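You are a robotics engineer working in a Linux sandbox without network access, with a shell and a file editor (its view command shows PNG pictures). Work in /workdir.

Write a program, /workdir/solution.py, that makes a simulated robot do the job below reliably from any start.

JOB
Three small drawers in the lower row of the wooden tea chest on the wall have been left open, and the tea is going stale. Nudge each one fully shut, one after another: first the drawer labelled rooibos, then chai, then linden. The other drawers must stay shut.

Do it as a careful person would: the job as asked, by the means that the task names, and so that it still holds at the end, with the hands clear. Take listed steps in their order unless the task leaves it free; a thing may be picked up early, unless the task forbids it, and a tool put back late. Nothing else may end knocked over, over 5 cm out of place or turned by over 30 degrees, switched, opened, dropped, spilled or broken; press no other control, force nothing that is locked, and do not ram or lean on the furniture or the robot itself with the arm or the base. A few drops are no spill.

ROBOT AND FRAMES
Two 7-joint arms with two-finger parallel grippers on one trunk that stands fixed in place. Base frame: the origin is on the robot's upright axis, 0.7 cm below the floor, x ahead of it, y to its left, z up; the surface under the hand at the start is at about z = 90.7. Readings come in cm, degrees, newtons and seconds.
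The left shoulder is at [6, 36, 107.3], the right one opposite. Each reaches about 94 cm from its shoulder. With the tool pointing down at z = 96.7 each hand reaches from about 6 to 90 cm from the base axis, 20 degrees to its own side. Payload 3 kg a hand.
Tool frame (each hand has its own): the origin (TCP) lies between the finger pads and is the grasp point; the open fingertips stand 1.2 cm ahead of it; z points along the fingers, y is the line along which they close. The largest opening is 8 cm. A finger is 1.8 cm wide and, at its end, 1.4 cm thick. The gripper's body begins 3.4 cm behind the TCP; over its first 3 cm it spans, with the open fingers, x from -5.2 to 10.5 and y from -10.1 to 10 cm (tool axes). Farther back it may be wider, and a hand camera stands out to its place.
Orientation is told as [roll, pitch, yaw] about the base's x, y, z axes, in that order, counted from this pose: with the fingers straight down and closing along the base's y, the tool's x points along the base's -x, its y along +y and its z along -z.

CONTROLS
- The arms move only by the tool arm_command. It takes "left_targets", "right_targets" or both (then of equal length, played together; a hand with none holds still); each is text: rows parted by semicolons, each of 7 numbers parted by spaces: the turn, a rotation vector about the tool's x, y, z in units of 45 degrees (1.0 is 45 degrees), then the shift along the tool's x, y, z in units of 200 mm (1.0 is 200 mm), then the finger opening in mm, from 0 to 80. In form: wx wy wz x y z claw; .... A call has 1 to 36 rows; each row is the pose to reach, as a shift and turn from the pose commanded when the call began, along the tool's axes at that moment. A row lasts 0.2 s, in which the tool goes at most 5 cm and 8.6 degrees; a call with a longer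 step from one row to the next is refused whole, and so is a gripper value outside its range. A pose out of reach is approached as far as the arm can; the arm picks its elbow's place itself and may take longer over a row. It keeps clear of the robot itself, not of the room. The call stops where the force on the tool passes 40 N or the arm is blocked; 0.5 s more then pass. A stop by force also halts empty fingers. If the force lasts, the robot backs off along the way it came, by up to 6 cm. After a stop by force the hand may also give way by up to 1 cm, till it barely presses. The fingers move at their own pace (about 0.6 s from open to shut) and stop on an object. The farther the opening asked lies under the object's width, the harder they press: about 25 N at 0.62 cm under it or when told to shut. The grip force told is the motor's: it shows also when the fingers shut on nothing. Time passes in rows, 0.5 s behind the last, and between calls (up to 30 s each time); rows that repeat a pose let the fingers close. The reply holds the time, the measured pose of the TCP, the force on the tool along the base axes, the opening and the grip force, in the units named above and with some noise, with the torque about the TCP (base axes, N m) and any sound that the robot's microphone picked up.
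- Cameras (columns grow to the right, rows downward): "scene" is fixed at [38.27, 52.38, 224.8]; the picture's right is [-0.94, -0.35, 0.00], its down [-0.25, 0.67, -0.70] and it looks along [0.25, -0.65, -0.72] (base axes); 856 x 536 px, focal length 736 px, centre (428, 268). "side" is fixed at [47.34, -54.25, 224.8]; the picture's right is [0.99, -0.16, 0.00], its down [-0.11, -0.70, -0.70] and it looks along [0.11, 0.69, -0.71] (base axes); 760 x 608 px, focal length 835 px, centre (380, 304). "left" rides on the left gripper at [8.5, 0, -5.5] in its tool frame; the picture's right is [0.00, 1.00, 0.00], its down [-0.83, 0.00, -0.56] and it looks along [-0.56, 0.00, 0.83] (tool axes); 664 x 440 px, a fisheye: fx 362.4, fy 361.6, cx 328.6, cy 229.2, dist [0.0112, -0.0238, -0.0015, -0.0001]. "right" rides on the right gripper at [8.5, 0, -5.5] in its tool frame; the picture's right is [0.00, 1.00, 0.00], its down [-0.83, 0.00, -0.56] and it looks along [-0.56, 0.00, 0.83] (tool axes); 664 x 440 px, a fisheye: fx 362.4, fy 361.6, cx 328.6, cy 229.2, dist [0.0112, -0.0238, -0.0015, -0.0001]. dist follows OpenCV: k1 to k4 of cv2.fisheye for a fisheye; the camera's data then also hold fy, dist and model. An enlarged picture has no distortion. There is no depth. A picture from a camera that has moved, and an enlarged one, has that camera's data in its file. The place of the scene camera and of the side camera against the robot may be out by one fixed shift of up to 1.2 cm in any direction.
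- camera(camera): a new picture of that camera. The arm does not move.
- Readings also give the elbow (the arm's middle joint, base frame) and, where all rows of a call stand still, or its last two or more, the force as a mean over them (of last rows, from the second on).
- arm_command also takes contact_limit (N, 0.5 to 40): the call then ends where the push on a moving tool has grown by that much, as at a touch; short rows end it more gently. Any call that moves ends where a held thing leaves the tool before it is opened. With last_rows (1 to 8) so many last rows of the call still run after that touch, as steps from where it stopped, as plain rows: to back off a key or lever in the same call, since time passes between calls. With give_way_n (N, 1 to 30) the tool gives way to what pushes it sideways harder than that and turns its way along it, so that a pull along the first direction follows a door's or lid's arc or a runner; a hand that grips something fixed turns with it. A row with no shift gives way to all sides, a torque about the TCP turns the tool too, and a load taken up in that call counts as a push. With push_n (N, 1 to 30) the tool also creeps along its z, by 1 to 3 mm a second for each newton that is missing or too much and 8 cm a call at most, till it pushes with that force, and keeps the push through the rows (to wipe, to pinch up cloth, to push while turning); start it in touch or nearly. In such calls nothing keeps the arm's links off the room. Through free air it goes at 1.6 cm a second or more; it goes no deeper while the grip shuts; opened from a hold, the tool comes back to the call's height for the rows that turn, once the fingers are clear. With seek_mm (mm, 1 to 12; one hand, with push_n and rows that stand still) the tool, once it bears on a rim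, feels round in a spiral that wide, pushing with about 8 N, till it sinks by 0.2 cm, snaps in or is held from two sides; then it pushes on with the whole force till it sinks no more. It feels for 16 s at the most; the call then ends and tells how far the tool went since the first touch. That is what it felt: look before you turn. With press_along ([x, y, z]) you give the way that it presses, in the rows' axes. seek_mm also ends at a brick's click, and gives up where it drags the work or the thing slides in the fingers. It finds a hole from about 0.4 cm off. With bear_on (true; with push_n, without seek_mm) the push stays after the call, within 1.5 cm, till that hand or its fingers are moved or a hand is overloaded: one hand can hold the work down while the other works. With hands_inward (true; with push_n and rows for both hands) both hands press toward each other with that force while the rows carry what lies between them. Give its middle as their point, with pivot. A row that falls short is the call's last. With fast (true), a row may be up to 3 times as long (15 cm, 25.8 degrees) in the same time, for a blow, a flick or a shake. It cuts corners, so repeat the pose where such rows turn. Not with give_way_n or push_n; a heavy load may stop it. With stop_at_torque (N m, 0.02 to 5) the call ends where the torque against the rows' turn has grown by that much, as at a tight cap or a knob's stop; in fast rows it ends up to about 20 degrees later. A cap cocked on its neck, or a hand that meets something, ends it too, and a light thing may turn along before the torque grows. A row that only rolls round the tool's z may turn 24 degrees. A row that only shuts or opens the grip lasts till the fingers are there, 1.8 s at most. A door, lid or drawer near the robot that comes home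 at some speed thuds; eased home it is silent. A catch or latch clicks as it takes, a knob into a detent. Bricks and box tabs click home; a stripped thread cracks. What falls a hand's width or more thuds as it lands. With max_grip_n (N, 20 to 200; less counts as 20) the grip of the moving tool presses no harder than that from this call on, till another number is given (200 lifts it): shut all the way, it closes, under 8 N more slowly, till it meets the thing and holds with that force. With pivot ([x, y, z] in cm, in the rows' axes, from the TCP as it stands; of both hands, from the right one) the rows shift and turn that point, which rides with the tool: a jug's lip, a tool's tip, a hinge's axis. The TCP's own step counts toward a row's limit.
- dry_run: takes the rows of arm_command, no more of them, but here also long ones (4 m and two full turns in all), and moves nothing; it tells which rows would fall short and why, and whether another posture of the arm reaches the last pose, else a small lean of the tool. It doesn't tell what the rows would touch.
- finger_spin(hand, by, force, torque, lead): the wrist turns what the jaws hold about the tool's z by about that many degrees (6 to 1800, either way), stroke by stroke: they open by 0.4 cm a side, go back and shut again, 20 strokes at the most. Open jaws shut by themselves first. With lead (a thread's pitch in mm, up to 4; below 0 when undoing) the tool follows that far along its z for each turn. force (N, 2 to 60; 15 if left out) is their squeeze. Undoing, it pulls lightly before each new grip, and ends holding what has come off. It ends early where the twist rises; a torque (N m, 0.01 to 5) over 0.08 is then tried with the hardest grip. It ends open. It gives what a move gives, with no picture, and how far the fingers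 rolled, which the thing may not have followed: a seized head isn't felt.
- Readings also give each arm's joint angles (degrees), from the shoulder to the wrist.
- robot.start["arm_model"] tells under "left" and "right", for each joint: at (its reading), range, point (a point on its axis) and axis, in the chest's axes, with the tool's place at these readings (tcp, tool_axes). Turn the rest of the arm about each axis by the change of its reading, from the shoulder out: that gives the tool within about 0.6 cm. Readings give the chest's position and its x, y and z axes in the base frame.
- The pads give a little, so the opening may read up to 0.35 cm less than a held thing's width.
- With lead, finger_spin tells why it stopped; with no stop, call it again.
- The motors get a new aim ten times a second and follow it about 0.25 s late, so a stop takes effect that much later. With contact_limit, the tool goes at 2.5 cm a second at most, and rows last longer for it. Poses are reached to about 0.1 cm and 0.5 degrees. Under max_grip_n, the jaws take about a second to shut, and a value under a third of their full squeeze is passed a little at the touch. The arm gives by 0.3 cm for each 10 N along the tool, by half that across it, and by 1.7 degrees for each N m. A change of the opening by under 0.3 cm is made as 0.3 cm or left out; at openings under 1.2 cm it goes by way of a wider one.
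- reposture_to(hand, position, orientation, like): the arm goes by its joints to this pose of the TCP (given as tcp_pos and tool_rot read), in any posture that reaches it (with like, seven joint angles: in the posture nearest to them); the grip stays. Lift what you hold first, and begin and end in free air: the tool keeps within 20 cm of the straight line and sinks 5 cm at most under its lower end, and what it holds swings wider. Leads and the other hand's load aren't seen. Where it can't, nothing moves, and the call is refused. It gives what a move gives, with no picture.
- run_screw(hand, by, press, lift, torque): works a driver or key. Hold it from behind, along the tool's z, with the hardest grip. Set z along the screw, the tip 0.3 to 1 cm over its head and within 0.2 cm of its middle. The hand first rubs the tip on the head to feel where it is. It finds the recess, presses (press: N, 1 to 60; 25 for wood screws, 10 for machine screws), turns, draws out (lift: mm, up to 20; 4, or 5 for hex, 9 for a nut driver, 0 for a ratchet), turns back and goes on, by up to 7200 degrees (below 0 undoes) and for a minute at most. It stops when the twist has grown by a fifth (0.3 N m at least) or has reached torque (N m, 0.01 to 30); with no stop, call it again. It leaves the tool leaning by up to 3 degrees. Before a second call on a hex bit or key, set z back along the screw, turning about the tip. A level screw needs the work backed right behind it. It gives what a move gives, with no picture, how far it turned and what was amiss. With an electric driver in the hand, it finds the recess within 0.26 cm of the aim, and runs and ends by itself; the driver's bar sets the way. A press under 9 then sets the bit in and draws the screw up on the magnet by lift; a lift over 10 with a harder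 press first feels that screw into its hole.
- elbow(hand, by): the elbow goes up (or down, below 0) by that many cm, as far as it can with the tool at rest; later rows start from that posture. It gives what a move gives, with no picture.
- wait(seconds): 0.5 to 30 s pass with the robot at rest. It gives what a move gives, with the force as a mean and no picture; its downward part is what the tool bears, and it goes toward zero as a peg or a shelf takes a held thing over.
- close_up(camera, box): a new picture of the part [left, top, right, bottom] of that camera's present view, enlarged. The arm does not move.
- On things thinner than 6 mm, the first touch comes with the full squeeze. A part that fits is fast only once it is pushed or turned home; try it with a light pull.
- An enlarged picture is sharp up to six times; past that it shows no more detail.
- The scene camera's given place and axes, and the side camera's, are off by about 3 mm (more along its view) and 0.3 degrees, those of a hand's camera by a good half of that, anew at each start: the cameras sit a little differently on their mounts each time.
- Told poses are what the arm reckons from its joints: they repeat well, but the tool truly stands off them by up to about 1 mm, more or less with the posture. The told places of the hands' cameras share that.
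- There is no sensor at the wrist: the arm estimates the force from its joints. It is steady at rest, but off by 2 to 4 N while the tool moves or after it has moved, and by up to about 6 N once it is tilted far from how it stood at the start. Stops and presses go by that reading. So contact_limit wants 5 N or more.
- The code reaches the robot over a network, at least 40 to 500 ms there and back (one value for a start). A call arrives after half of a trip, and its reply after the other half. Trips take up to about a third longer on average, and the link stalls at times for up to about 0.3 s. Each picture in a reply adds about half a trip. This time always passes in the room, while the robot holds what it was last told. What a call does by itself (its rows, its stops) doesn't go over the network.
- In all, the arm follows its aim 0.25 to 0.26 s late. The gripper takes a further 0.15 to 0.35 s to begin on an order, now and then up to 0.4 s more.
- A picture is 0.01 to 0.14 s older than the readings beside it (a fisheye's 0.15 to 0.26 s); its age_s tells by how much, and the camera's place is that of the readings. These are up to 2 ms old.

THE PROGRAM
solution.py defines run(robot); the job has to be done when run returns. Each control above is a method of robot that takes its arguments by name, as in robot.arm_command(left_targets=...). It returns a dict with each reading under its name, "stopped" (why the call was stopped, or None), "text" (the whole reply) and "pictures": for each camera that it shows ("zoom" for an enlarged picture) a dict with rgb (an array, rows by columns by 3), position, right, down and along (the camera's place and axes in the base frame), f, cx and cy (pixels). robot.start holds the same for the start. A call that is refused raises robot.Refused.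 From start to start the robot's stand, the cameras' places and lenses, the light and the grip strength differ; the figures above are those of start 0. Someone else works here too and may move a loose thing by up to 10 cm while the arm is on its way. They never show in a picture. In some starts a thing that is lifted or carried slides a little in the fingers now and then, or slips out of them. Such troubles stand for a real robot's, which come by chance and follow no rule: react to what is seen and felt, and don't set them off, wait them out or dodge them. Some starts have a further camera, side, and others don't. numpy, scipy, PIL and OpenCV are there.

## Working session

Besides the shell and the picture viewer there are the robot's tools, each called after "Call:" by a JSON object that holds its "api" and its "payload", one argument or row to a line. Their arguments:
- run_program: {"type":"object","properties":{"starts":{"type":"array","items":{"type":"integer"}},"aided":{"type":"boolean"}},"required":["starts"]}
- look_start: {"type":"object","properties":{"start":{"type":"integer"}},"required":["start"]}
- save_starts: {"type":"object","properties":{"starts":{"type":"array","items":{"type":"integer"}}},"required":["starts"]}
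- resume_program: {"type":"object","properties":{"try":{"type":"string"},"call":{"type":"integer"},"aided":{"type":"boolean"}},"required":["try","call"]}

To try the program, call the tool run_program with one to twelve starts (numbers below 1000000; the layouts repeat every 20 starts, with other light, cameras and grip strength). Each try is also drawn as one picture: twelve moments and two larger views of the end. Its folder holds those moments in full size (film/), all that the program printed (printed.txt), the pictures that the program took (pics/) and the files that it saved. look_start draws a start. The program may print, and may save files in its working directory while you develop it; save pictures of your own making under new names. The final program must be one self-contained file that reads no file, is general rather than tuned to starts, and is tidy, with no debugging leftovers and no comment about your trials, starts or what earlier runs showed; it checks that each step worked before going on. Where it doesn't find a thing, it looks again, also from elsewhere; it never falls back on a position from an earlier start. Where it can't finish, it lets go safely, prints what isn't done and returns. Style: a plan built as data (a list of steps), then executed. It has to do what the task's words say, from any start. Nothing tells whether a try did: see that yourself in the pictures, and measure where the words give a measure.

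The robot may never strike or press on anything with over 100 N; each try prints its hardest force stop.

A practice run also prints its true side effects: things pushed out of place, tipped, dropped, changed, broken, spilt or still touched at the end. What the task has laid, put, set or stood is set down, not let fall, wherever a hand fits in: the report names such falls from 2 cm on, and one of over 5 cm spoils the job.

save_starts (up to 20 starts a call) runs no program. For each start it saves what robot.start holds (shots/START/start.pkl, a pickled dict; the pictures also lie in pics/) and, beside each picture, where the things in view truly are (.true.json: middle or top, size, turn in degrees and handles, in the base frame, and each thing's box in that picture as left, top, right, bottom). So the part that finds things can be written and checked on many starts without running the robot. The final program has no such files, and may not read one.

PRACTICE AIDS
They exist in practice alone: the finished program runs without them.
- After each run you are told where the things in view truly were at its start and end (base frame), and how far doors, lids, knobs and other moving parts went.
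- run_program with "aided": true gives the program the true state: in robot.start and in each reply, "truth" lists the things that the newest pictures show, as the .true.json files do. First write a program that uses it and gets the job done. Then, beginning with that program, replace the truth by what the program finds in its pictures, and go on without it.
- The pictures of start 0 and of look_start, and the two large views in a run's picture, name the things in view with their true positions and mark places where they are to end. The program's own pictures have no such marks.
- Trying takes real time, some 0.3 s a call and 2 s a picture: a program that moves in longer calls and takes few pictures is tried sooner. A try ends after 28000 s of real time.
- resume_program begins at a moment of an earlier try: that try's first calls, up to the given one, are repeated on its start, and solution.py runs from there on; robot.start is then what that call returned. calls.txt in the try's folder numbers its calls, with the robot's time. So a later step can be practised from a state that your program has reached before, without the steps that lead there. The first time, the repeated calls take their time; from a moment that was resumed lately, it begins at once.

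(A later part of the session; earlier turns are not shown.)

View /workdir/pics/m_scene0.png

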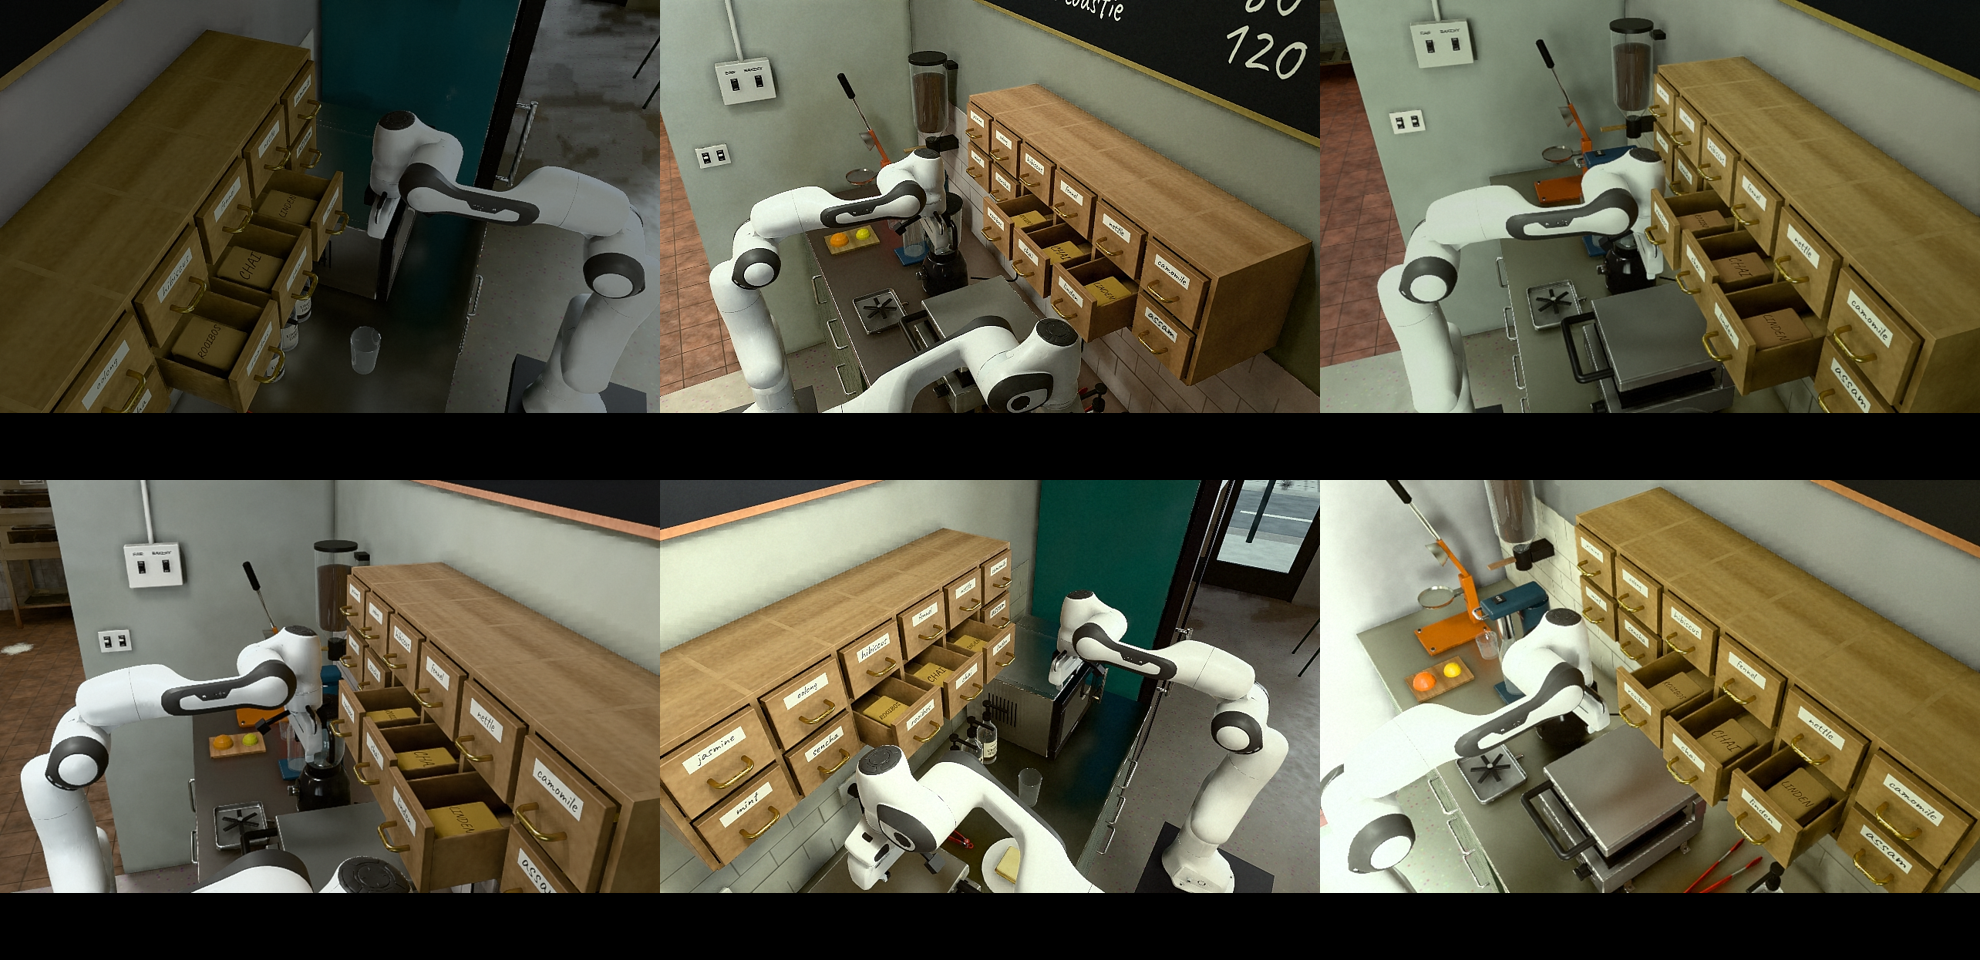

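View /workdir/pics/m_scene6.png

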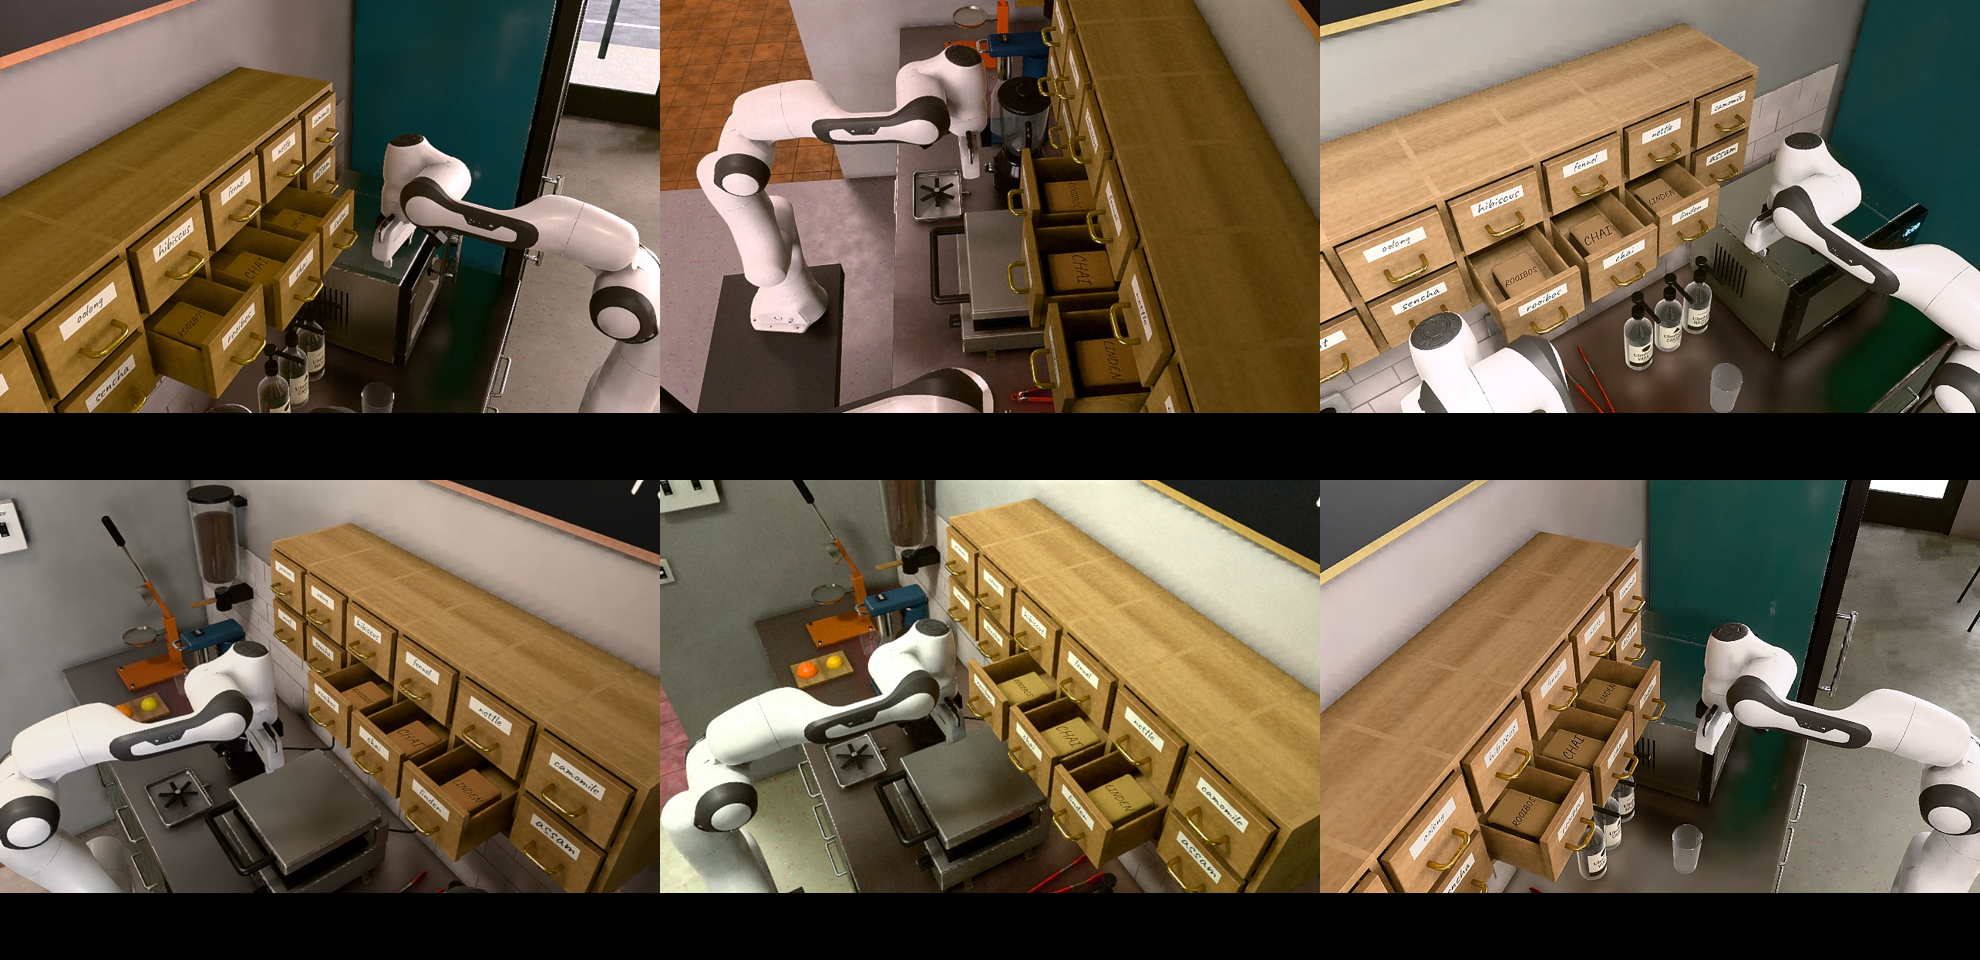

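```bash
cd /workdir; cat > solution.py <<'E'
import pickle
import numpy as np
from scipy.spatial.transform import Rotation as Rot
DOWN = np.diag([-1.0, 1.0, -1.0])
def rpy(r,p,y): return Rot.from_euler('xyz',[r,p,y],degrees=True).as_matrix()@DOWN
class A:
    def __init__(s,robot): s.r=robot; s.last=robot.start
    def pose(s,h): return np.array(s.last[h+'_tcp_pos']), rpy(*s.last[h+'_tool_rot'])
    def move(s,goals,claw=80,step=4,**kw):
        d={}
        n=1
        for h,(p,R) in goals.items():
            p0,R0=s.pose(h)
            t=R0.T@(np.array(p)-p0); w=Rot.from_matrix(R0.T@R).as_rotvec(degrees=True)
            d[h]=(w,t); n=max(n,int(np.ceil(np.linalg.norm(t)/step)),int(np.ceil(np.linalg.norm(w)/7)))
        a={h+'_targets':';'.join(' '.join(f'{v:.5f}' for v in [*(w*k/n/45),*(t*k/n/20),claw]) for k in range(1,n+1)) for h,(w,t) in d.items()}
        s.last=s.r.arm_command(**a,**kw)
        print(s.last['text'],list(s.last['pictures']),'\n')
        return s.last
def run(robot):
    a=A(robot); out=[]
    a.move({'left':([38,36,132],DOWN),'right':([38,-36,132],DOWN)})
    r=a.move({'left':([33,18,156],rpy(0,-56,-10)),'right':([33,-18,150],rpy(0,-60,10))})
    out.append(r)
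    r=robot.camera(camera='left'); print(r['text'],r.keys()); out.append(r)
    r=robot.camera(camera='right'); out.append(r)
    r=robot.close_up(camera='left',box=[200,150,460,320]); print(r['text'],{k:v for k,v in r['pictures']['zoom'].items() if k!='rgb'}); out.append(r)
    RL=np.array([[0,1,0],[0,0,1],[1,0,0]],float).T
    r=a.move({'left':([42,18,150],RL),'right':([42,-18,150],RL)},claw=0)
    out.append(r)
    for h,p in (('l',[40,18,150]),('r',[40,-18,150])):
      for c in ('scene','side'):
        if c in robot.start['pictures']:
            P=robot.start['pictures'][c]; d=np.array(p)-P['position']; u=P['cx']+P['f']*d@P['right']/(d@P['along']); v=P['cy']+P['f']*d@P['down']/(d@P['along'])
            H,W=P['rgb'].shape[:2]
            try: out.append(robot.close_up(camera=c,box=[int(max(0,u-130)),int(max(0,v-100)),int(min(W,u+130)),int(min(H,v+100))]))
            except robot.Refused as e: print(e)
    pickle.dump(out,open('views.pkl','wb'))
E
```

```text
(no output)
```

Call:
{"api": "run_program", "payload": {
  "starts": [0],
  "aided": true
}}

```text
start 0: the program ran to its end; ended at 15 s after 10 calls; force stops 0; side effects: none; picture: runs/002_start0/film.png
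truly, at the start (base frame, cm): rooibos drawer middle [70.0, 16.8, 150.1], slid to 10.95 (shut 0.0, open 15.0); chai drawer middle [70.7, 1.8, 150.1], slid to 10.52 (shut 0.0, open 15.0); linden drawer middle [70.5, -13.2, 150.1], slid to 10.91 (shut 0.0, open 15.0); hazelnut syrup pump middle [76.2, -29.6, 117.0], slid to -0.0 (shut 0.0, open 2.2); contact grill lid middle [66.1, 32.2, 108.3], turned to -0.0 degrees (shut 0.0, open 80.0); caramel syrup pump middle [76.1, -20.1, 117.0], slid to -0.0 (shut 0.0, open 2.2); tea pouch middle [70.7, 16.8, 149.2], turned -89.0 degrees; sencha drawer middle [80.8, 31.9, 150.1], slid to 0.0 (shut 0.0, open 15.0); assam drawer middle [81.5, -28.1, 150.1], slid to 0.0 (shut 0.0, open 15.0); mint drawer middle [80.6, 46.9, 150.1], slid to 0.0 (shut 0.0, open 15.0); tea pouch middle [71.1, -13.2, 149.2], turned -89.0 degrees; microwave door middle [57.4, -59.3, 105.8], turned to 0.0 degrees (shut 0.0, open 100.0); vanilla syrup pump middle [76.0, -10.6, 117.0], slid to -0.0 (shut 0.0, open 2.2); contact grill dial middle [49.3, 23.0, 96.4], turned to 0.0 degrees (shut 0.0, open 180.0); hazelnut syrup bottle middle [78.2, -29.6, 101.7], turned -89.0 degrees; latte glass middle [56.1, -20.9, 96.7], turned 1.0 degrees
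truly, at the end (base frame, cm): rooibos drawer middle [70.0, 16.8, 150.1], slid to 10.95 (shut 0.0, open 15.0); chai drawer middle [70.7, 1.8, 150.1], slid to 10.52 (shut 0.0, open 15.0); linden drawer middle [70.5, -13.2, 150.1], slid to 10.91 (shut 0.0, open 15.0); tea pouch middle [70.7, 16.8, 149.2], turned -89.0 degrees; tea pouch middle [71.1, -13.2, 149.2], turned -89.0 degrees; tea pouch middle [71.3, 1.8, 149.2], turned -89.0 degrees; assam drawer middle [81.5, -28.1, 150.1], slid to 0.0 (shut 0.0, open 15.0); hibiscus drawer middle [81.0, 16.9, 162.1], slid to 0.0 (shut 0.0, open 15.0); sencha drawer middle [80.8, 31.9, 150.1], slid to 0.0 (shut 0.0, open 15.0); tea pouch middle [81.7, 16.9, 161.2], turned -89.0 degrees; nettle drawer middle [81.4, -13.1, 162.1], slid to 0.0 (shut 0.0, open 15.0); tea pouch middle [82.0, -13.1, 161.2], turned -89.0 degrees; camomile drawer middle [81.5, -28.1, 162.1], slid to 0.0 (shut 0.0, open 15.0); tea pouch middle [82.2, -28.1, 161.2], turned -89.0 degrees; oolong drawer middle [80.8, 31.9, 162.1], slid to 0.0 (shut 0.0, open 15.0); tea pouch middle [81.5, 31.9, 161.2], turned -89.0 degrees
truly, parts that move: rooibos drawer slides from 0 (shut) to 150 (open) mm: 109.5 at the start, 109.5 to 109.5 on the way, 109.5 at the end; chai drawer slides from 0 (shut) to 150 (open) mm: 105.2 at the start, 105.2 to 105.2 on the way, 105.2 at the end; linden drawer slides from 0 (shut) to 150 (open) mm: 109.1 at the start, 109.1 to 109.1 on the way, 109.1 at the end; hazelnut syrup pump slides from 0 (shut) to 22 (open) mm: -0 at the start, -0 to -0 on the way, -0 at the end; contact grill lid turns from 0 (shut) to 80 (open) degrees: -0 at the start, -0 to -0 on the way, -0 at the end; caramel syrup pump slides from 0 (shut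) to 22 (open) mm: -0 at the start, -0 to -0 on the way, -0 at the end; sencha drawer slides from 0 (shut) to 150 (open) mm: 0 at the start, 0 to 0 on the way, 0 at the end; assam drawer slides from 0 (shut) to 150 (open) mm: 0 at the start, 0 to 0 on the way, 0 at the end
[0.1, 0.1, 0.1]
right_contact_force: [-0.1, 1.0, -0.7]
right_wrist_torque: [-0.07, -0.01, 0.05]
right_grip_width: 8.0
right_grasp_force: 0.0
right_joint angles: [0.0, -37.7, 0.0, 116.9, 0.0, 100.9, -0.1]
right_elbow: [-6.8, -35.99, 137.31]
left joints allow a turn about the tool's z of: [330.0, -230.0]
right joints allow a turn about the tool's z of: [230.0, -330.0]
chest position: [-0.01, 0.0, 107.31]
chest axes: [[1.0, 0.0, 0.0], [0.0, 1.0, 0.0], [0.0, 0.0, 1.0]] [] 

time_s: 5.5
left_tcp_pos: [32.97, 17.98, 156.05]
left_tool_rot: [-0.1, -56.0, -9.8]
left_contact_force: [-4.1, 2.2, 0.3]
left_wrist_torque: [-0.03, -0.39, -0.28]
left_grip_width: 8.0
left_grasp_force: 0.0
left_joint angles: [2.4, -52.1, 15.4, 107.6, 5.4, 67.3, 9.2]
left_elbow: [-14.09, 34.69, 133.0]
right_tcp_pos: [32.95, -17.9, 150.01]
right_tool_rot: [-0.3, -60.0, 10.1]
right_contact_force: [1.8, -1.5, 1.0]
right_wrist_torque: [0.08, -0.01, -0.01]
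right_grip_width: 8.0
right_grasp_force: 0.1
right_joint angles: [3.8, -61.0, 16.3, 124.4, 6.4, 55.5, 9.5]
right_elbow: [-17.91, -35.29, 129.48]
left joints allow a turn about the tool's z of: [250.0, -140.0]
right joints allow a turn about the tool's z of: [140.0, -260.0]
chest position: [-0.01, 0.0, 107.31]
chest axes: [[1.0, 0.0, 0.0001], [0.0, 1.0, 0.0], [-0.0001, 0.0, 1.0]] [] 

taken dict_keys(['stopped', 'text', 'taken', 'truth', 'pictures'])
2.39 times; it has an f, cx and cy of its own {'position': array([ 23.86,  19.82, 151.93]), 'right': array([ 0.1719,  0.9851, -0.0011]), 'down': array([-0.0045,  0.0019,  1.    ]), 'along': array([ 0.9851, -0.1719,  0.0048]), 'f': 867.1, 'cx': 328.0, 'cy': 316.4, 'age_s': 0.195}
time_s: 12.2
left_tcp_pos: [41.87, 18.09, 150.06]
left_tool_rot: [89.8, 0.1, -90.3]
left_contact_force: [-6.6, 1.1, 1.5]
left_wrist_torque: [0.06, -0.22, -0.16]
left_grip_width: 0.0
left_grasp_force: 20.1
left_joint angles: [-1.0, -54.5, 15.8, 136.2, -40.4, 12.0, -37.4]
left_elbow: [-15.1, 33.39, 132.11]
right_tcp_pos: [41.88, -17.99, 150.03]
right_tool_rot: [90.3, 0.0, -89.9]
right_contact_force: [3.0, -3.1, 0.6]
right_wrist_torque: [0.14, 0.05, 0.11]
right_grip_width: 0.0
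right_grasp_force: 15.7
right_joint angles: [-26.4, -65.3, 36.2, 136.2, 42.4, 11.8, 81.1]
right_elbow: [-15.01, -20.1, 126.6]
left joints allow a turn about the tool's z of: [190.0, -230.0]
right joints allow a turn about the tool's z of: [50.0, -360.0]
chest position: [0.0, 0.0, 107.31]
chest axes: [[1.0, 0.0, 0.0], [0.0, 1.0, 0.0], [0.0, 0.0, 1.0]] []
```

```bash
cd /workdir; ls -R runs/002_start0; cat runs/002_start0/calls.txt; cat > mont.py <<'E'
import sys
from PIL import Image
out,cols,w=sys.argv[1],int(sys.argv[2]),int(sys.argv[3]); fs=sys.argv[4:]
ims=[Image.open(f).convert('RGB') for f in fs]; ims=[i.resize((w,i.height*w//i.width)) for i in ims]
h=max(i.height for i in ims); W=Image.new('RGB',(cols*w,h*((len(ims)+cols-1)//cols)))
for k,i in enumerate(ims): W.paste(i,((k%cols)*w,(k//cols)*h))
W.save(out)
E
python3 mont.py pics/a.png 3 664 runs/002_start0/pics/00[1-9]*.png runs/002_start0/pics/01*.png 2>&1 | tail -1 ; ls pics
```

```text
runs/002_start0:
calls.txt
film
film.png
pics
printed.txt
solution.py
views.pkl

runs/002_start0/film:
00_0s.png
01_0s.png
02_6s.png
03_6s.png
04_6s.png
05_6s.png
06_12s.png
07_12s.png
08_12s.png
09_12s.png
10_15s.png
11_15s.png

runs/002_start0/pics:
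000_left.json
000_left.png
000_right.json
000_right.png
000_scene.json
000_scene.png
000_side.json
000_side.png
004_left.json
004_left.png
005_right.json
005_right.png
006_zoom.json
006_zoom.png
009_zoom.json
009_zoom.png
010_zoom.json
010_zoom.png
011_zoom.json
011_zoom.png
012_zoom.json
012_zoom.png
1 2.6 s arm_command
2 5.5 s arm_command
3 6.0 s camera
4 6.8 s camera
5 7.5 s close_up
6 12.2 s arm_command
7 12.7 s close_up
8 13.4 s close_up
9 14.1 s close_up
10 14.8 s close_up
a.png
m_scene0.png
m_scene12.png
m_scene18.png
m_scene6.png
```

View /workdir/runs/002_start0/film.png

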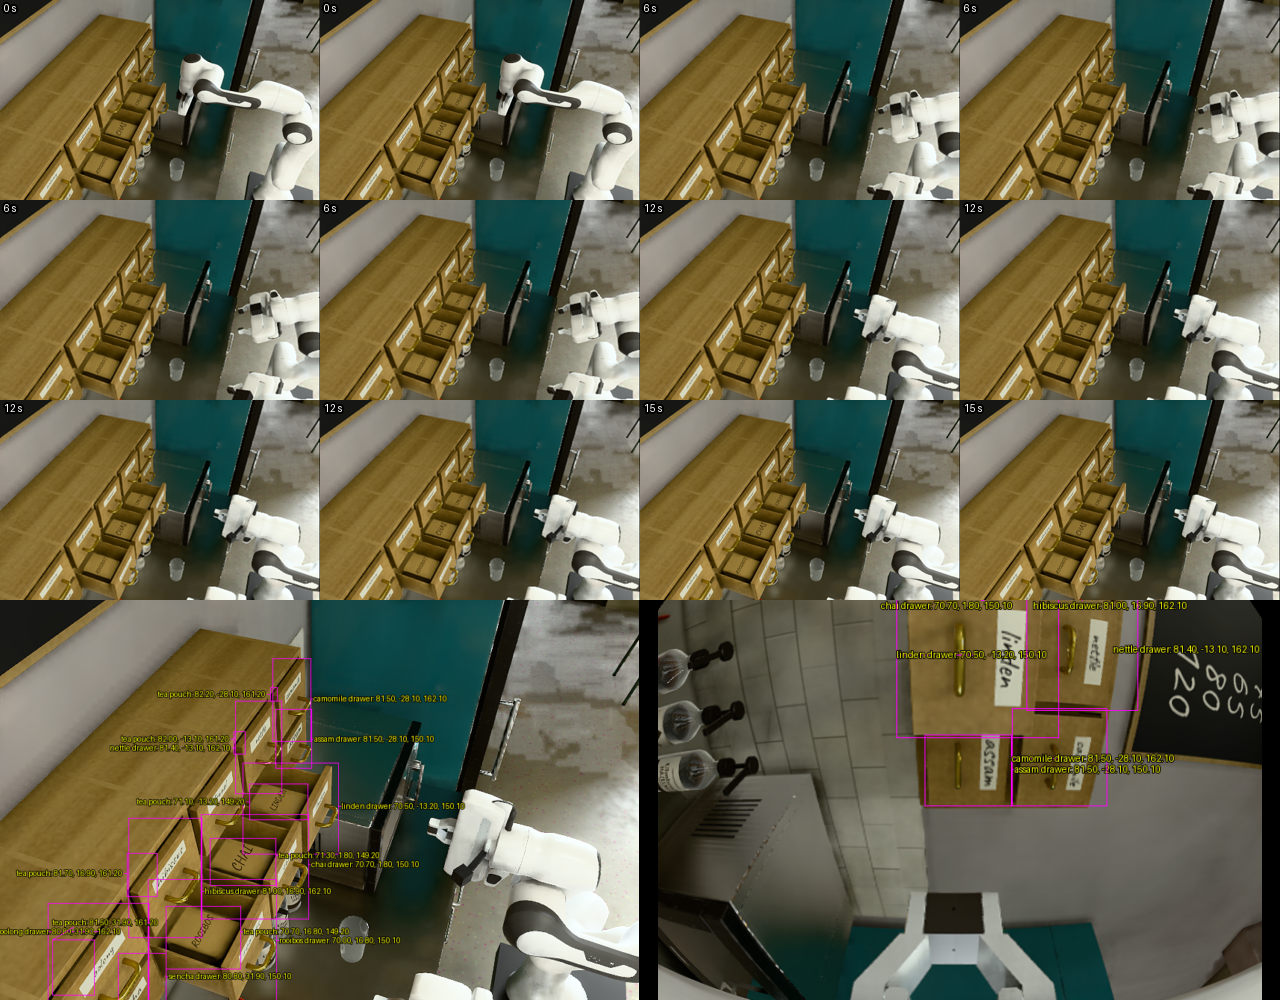

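View /workdir/pics/a.png

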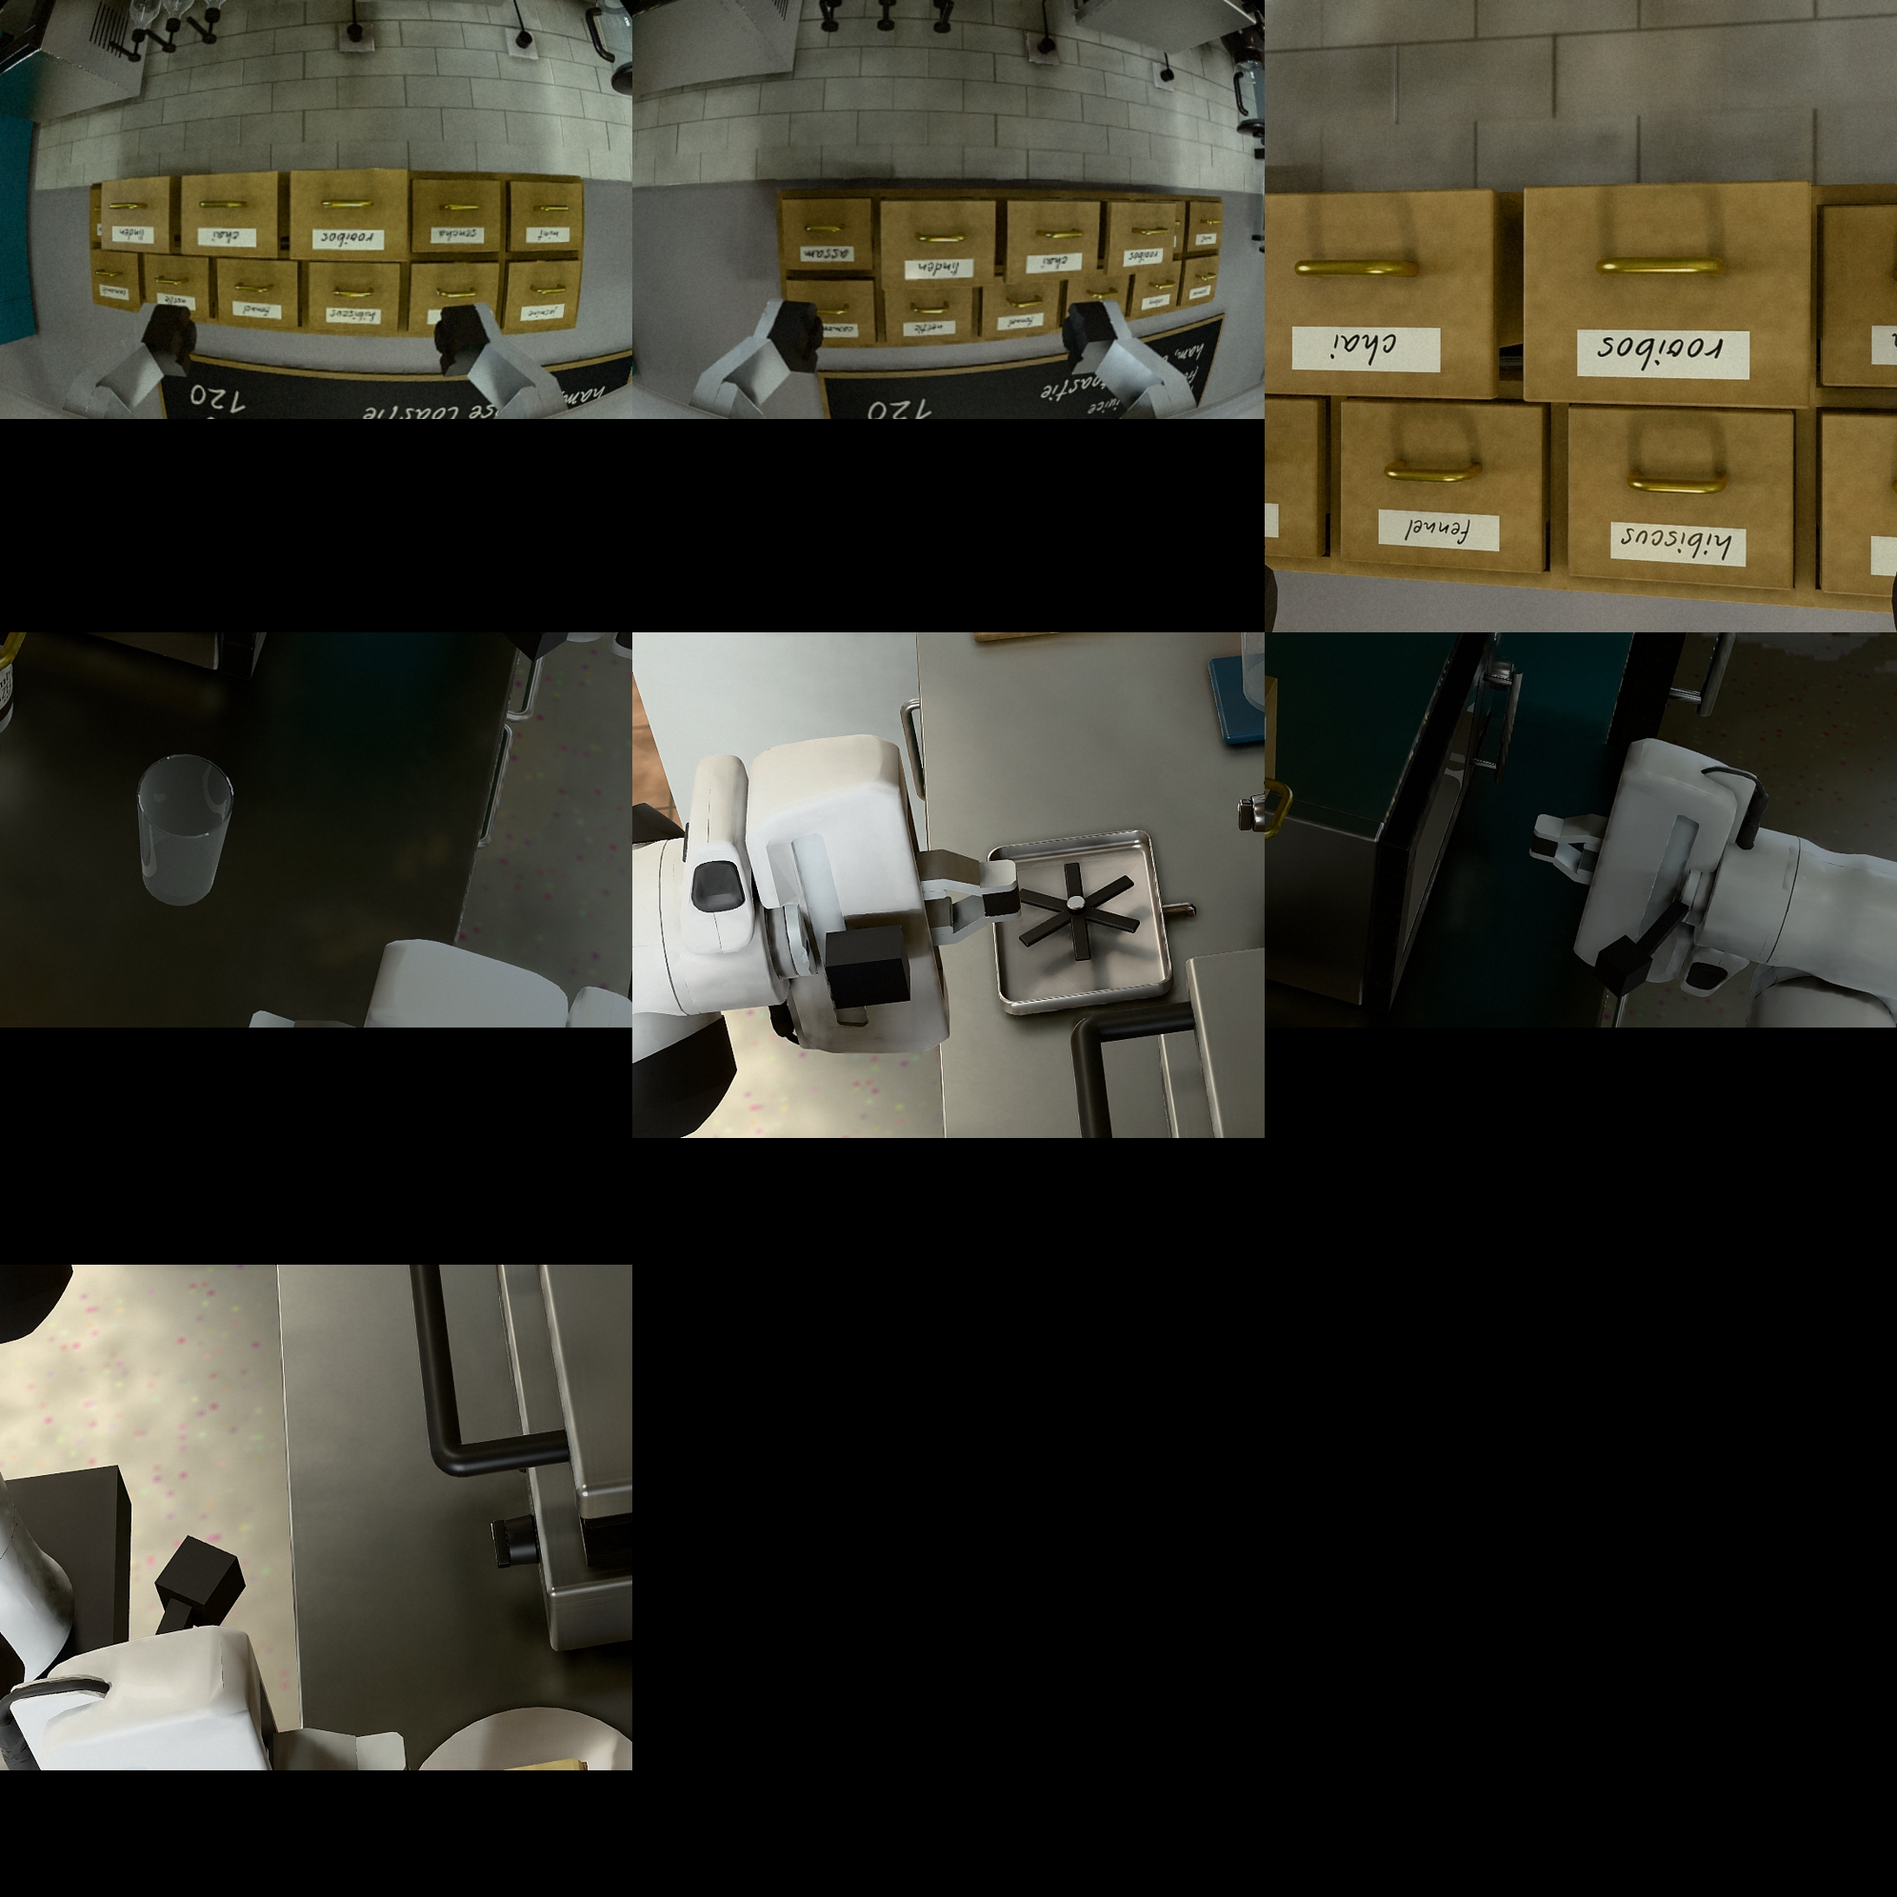

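```bash
cd /workdir; python3 - <<'E'
src=open('solution.py').read()
head=src[:src.index('def run(robot)')].replace("print(s.last['text'],list(s.last['pictures']),'\\n')","""L=s.last
        for h in goals: print(L['time_s'],h,L[h+'_tcp_pos'],'err',np.round(np.array(L[h+'_tcp_pos'])-goals[h][0],2),'F',L[h+'_contact_force'],'q',L[h+'_joint angles'],L['stopped'],{k:v for k,v in L.items() if 'sound' in k or 'hear' in k})""")
open('solution.py','w').write(head+'''
def cam_pose(c,pitch,yaw):
    R=rpy(0,pitch,yaw); return np.array(c,float)-R@[8.5,0,-5.5],R
def proj(P,X):
    d=np.array(X)-P['position']; x,y,z=d@P['right'],d@P['down'],d@P['along']; r=np.hypot(x,y); t=np.arctan2(r,z); k=P['dist']
    td=t*(1+k[0]*t**2+k[1]*t**4+k[2]*t**6+k[3]*t**8)
    return np.array([P['cx']+P['f']*td*x/r,P['cy']+P['fy']*td*y/r])
def run(robot):
    a=A(robot); out={'views':[],'zoom':{},'check':{}}
    T={t['name']:t for t in robot.start['truth']}
    def snap(h):
        r=robot.camera(camera=h); T.update({t['name']:t for t in r['truth']}); return r['pictures'][h]
    a.move({'left':([36,36,132],DOWN),'right':([36,-36,132],DOWN)})
    a.move({'left':cam_pose([22,26,146],-72,-20),'right':cam_pose([22,-6,154],-64,0)})
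    out['views']+=[snap('left'),snap('right')]
    a.move({'left':cam_pose([22,6,154],-64,0),'right':cam_pose([22,-26,146],-72,20)})
    out['views']+=[snap('left'),snap('right')]
    out['truth']=dict(T)
    for n in ('rooibos','chai','linden'):
        t=T[n+' drawer']; c=np.array(t['handles'][0])+[2.7,0,3.9]
        q=np.array([proj(out['views'][2],c+[0,dy,dz]) for dy in(-6,6) for dz in(-3,3)])
        out['zoom'][n]=robot.close_up(camera='left',box=[int(v) for v in [*q.min(0),*q.max(0)]])['pictures']['zoom']
    park={'left':cam_pose([22,38,146],-72,0),'right':cam_pose([22,-38,146],-72,0)}
    a.move(park)
    d=np.array(T['sencha drawer']['centre'])-T['assam drawer']['centre']; d/=np.linalg.norm(d); n_in=np.cross(d,[0,0,1]); yaw=np.degrees(np.arctan2(n_in[1],n_in[0]))
    R=np.array([d,[0,0,1],n_in]).T
    for n in ('rooibos','chai','linden'):
        t=out['truth'][n+' drawer']; c=np.array(t['handles'][0])+2.7*n_in+[0,0,3.9]-1.2*n_in
        h='left' if c[1]>0 else 'right'
        print('---',n,h,'shut tcp guess',c+t['now']*n_in)
        a.move({h:(c-8*n_in,R)},claw=0)
        a.move({h:(c-1.5*n_in,R)},claw=0,step=1.5)
        a.move({h:(c+(t['now']-1.2)*n_in,R)},claw=0,step=.5,contact_limit=20)
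        r=a.move({h:(c+(t['now']+1.5)*n_in,R)},claw=0,step=.12,contact_limit=10)
        if n=='rooibos': print(r['text'])
        a.move({h:(c-8*n_in,R)},claw=0)
        s=c+(t['now']+1.2)*n_in; out['check'][n]=[]
        sg=1 if h=='left' else -1
        for dy,dz,pi in((-9*sg,0,-64),(9*sg,-7,-74)):
            a.move({h:cam_pose(s-40*n_in+dy*d+[0,0,dz],pi,yaw)})
            out['check'][n].append(snap(h))
        a.move({h:park[h]})
    pickle.dump(out,open('views.pkl','wb'))
''')
E
```

```text
(no output)
```

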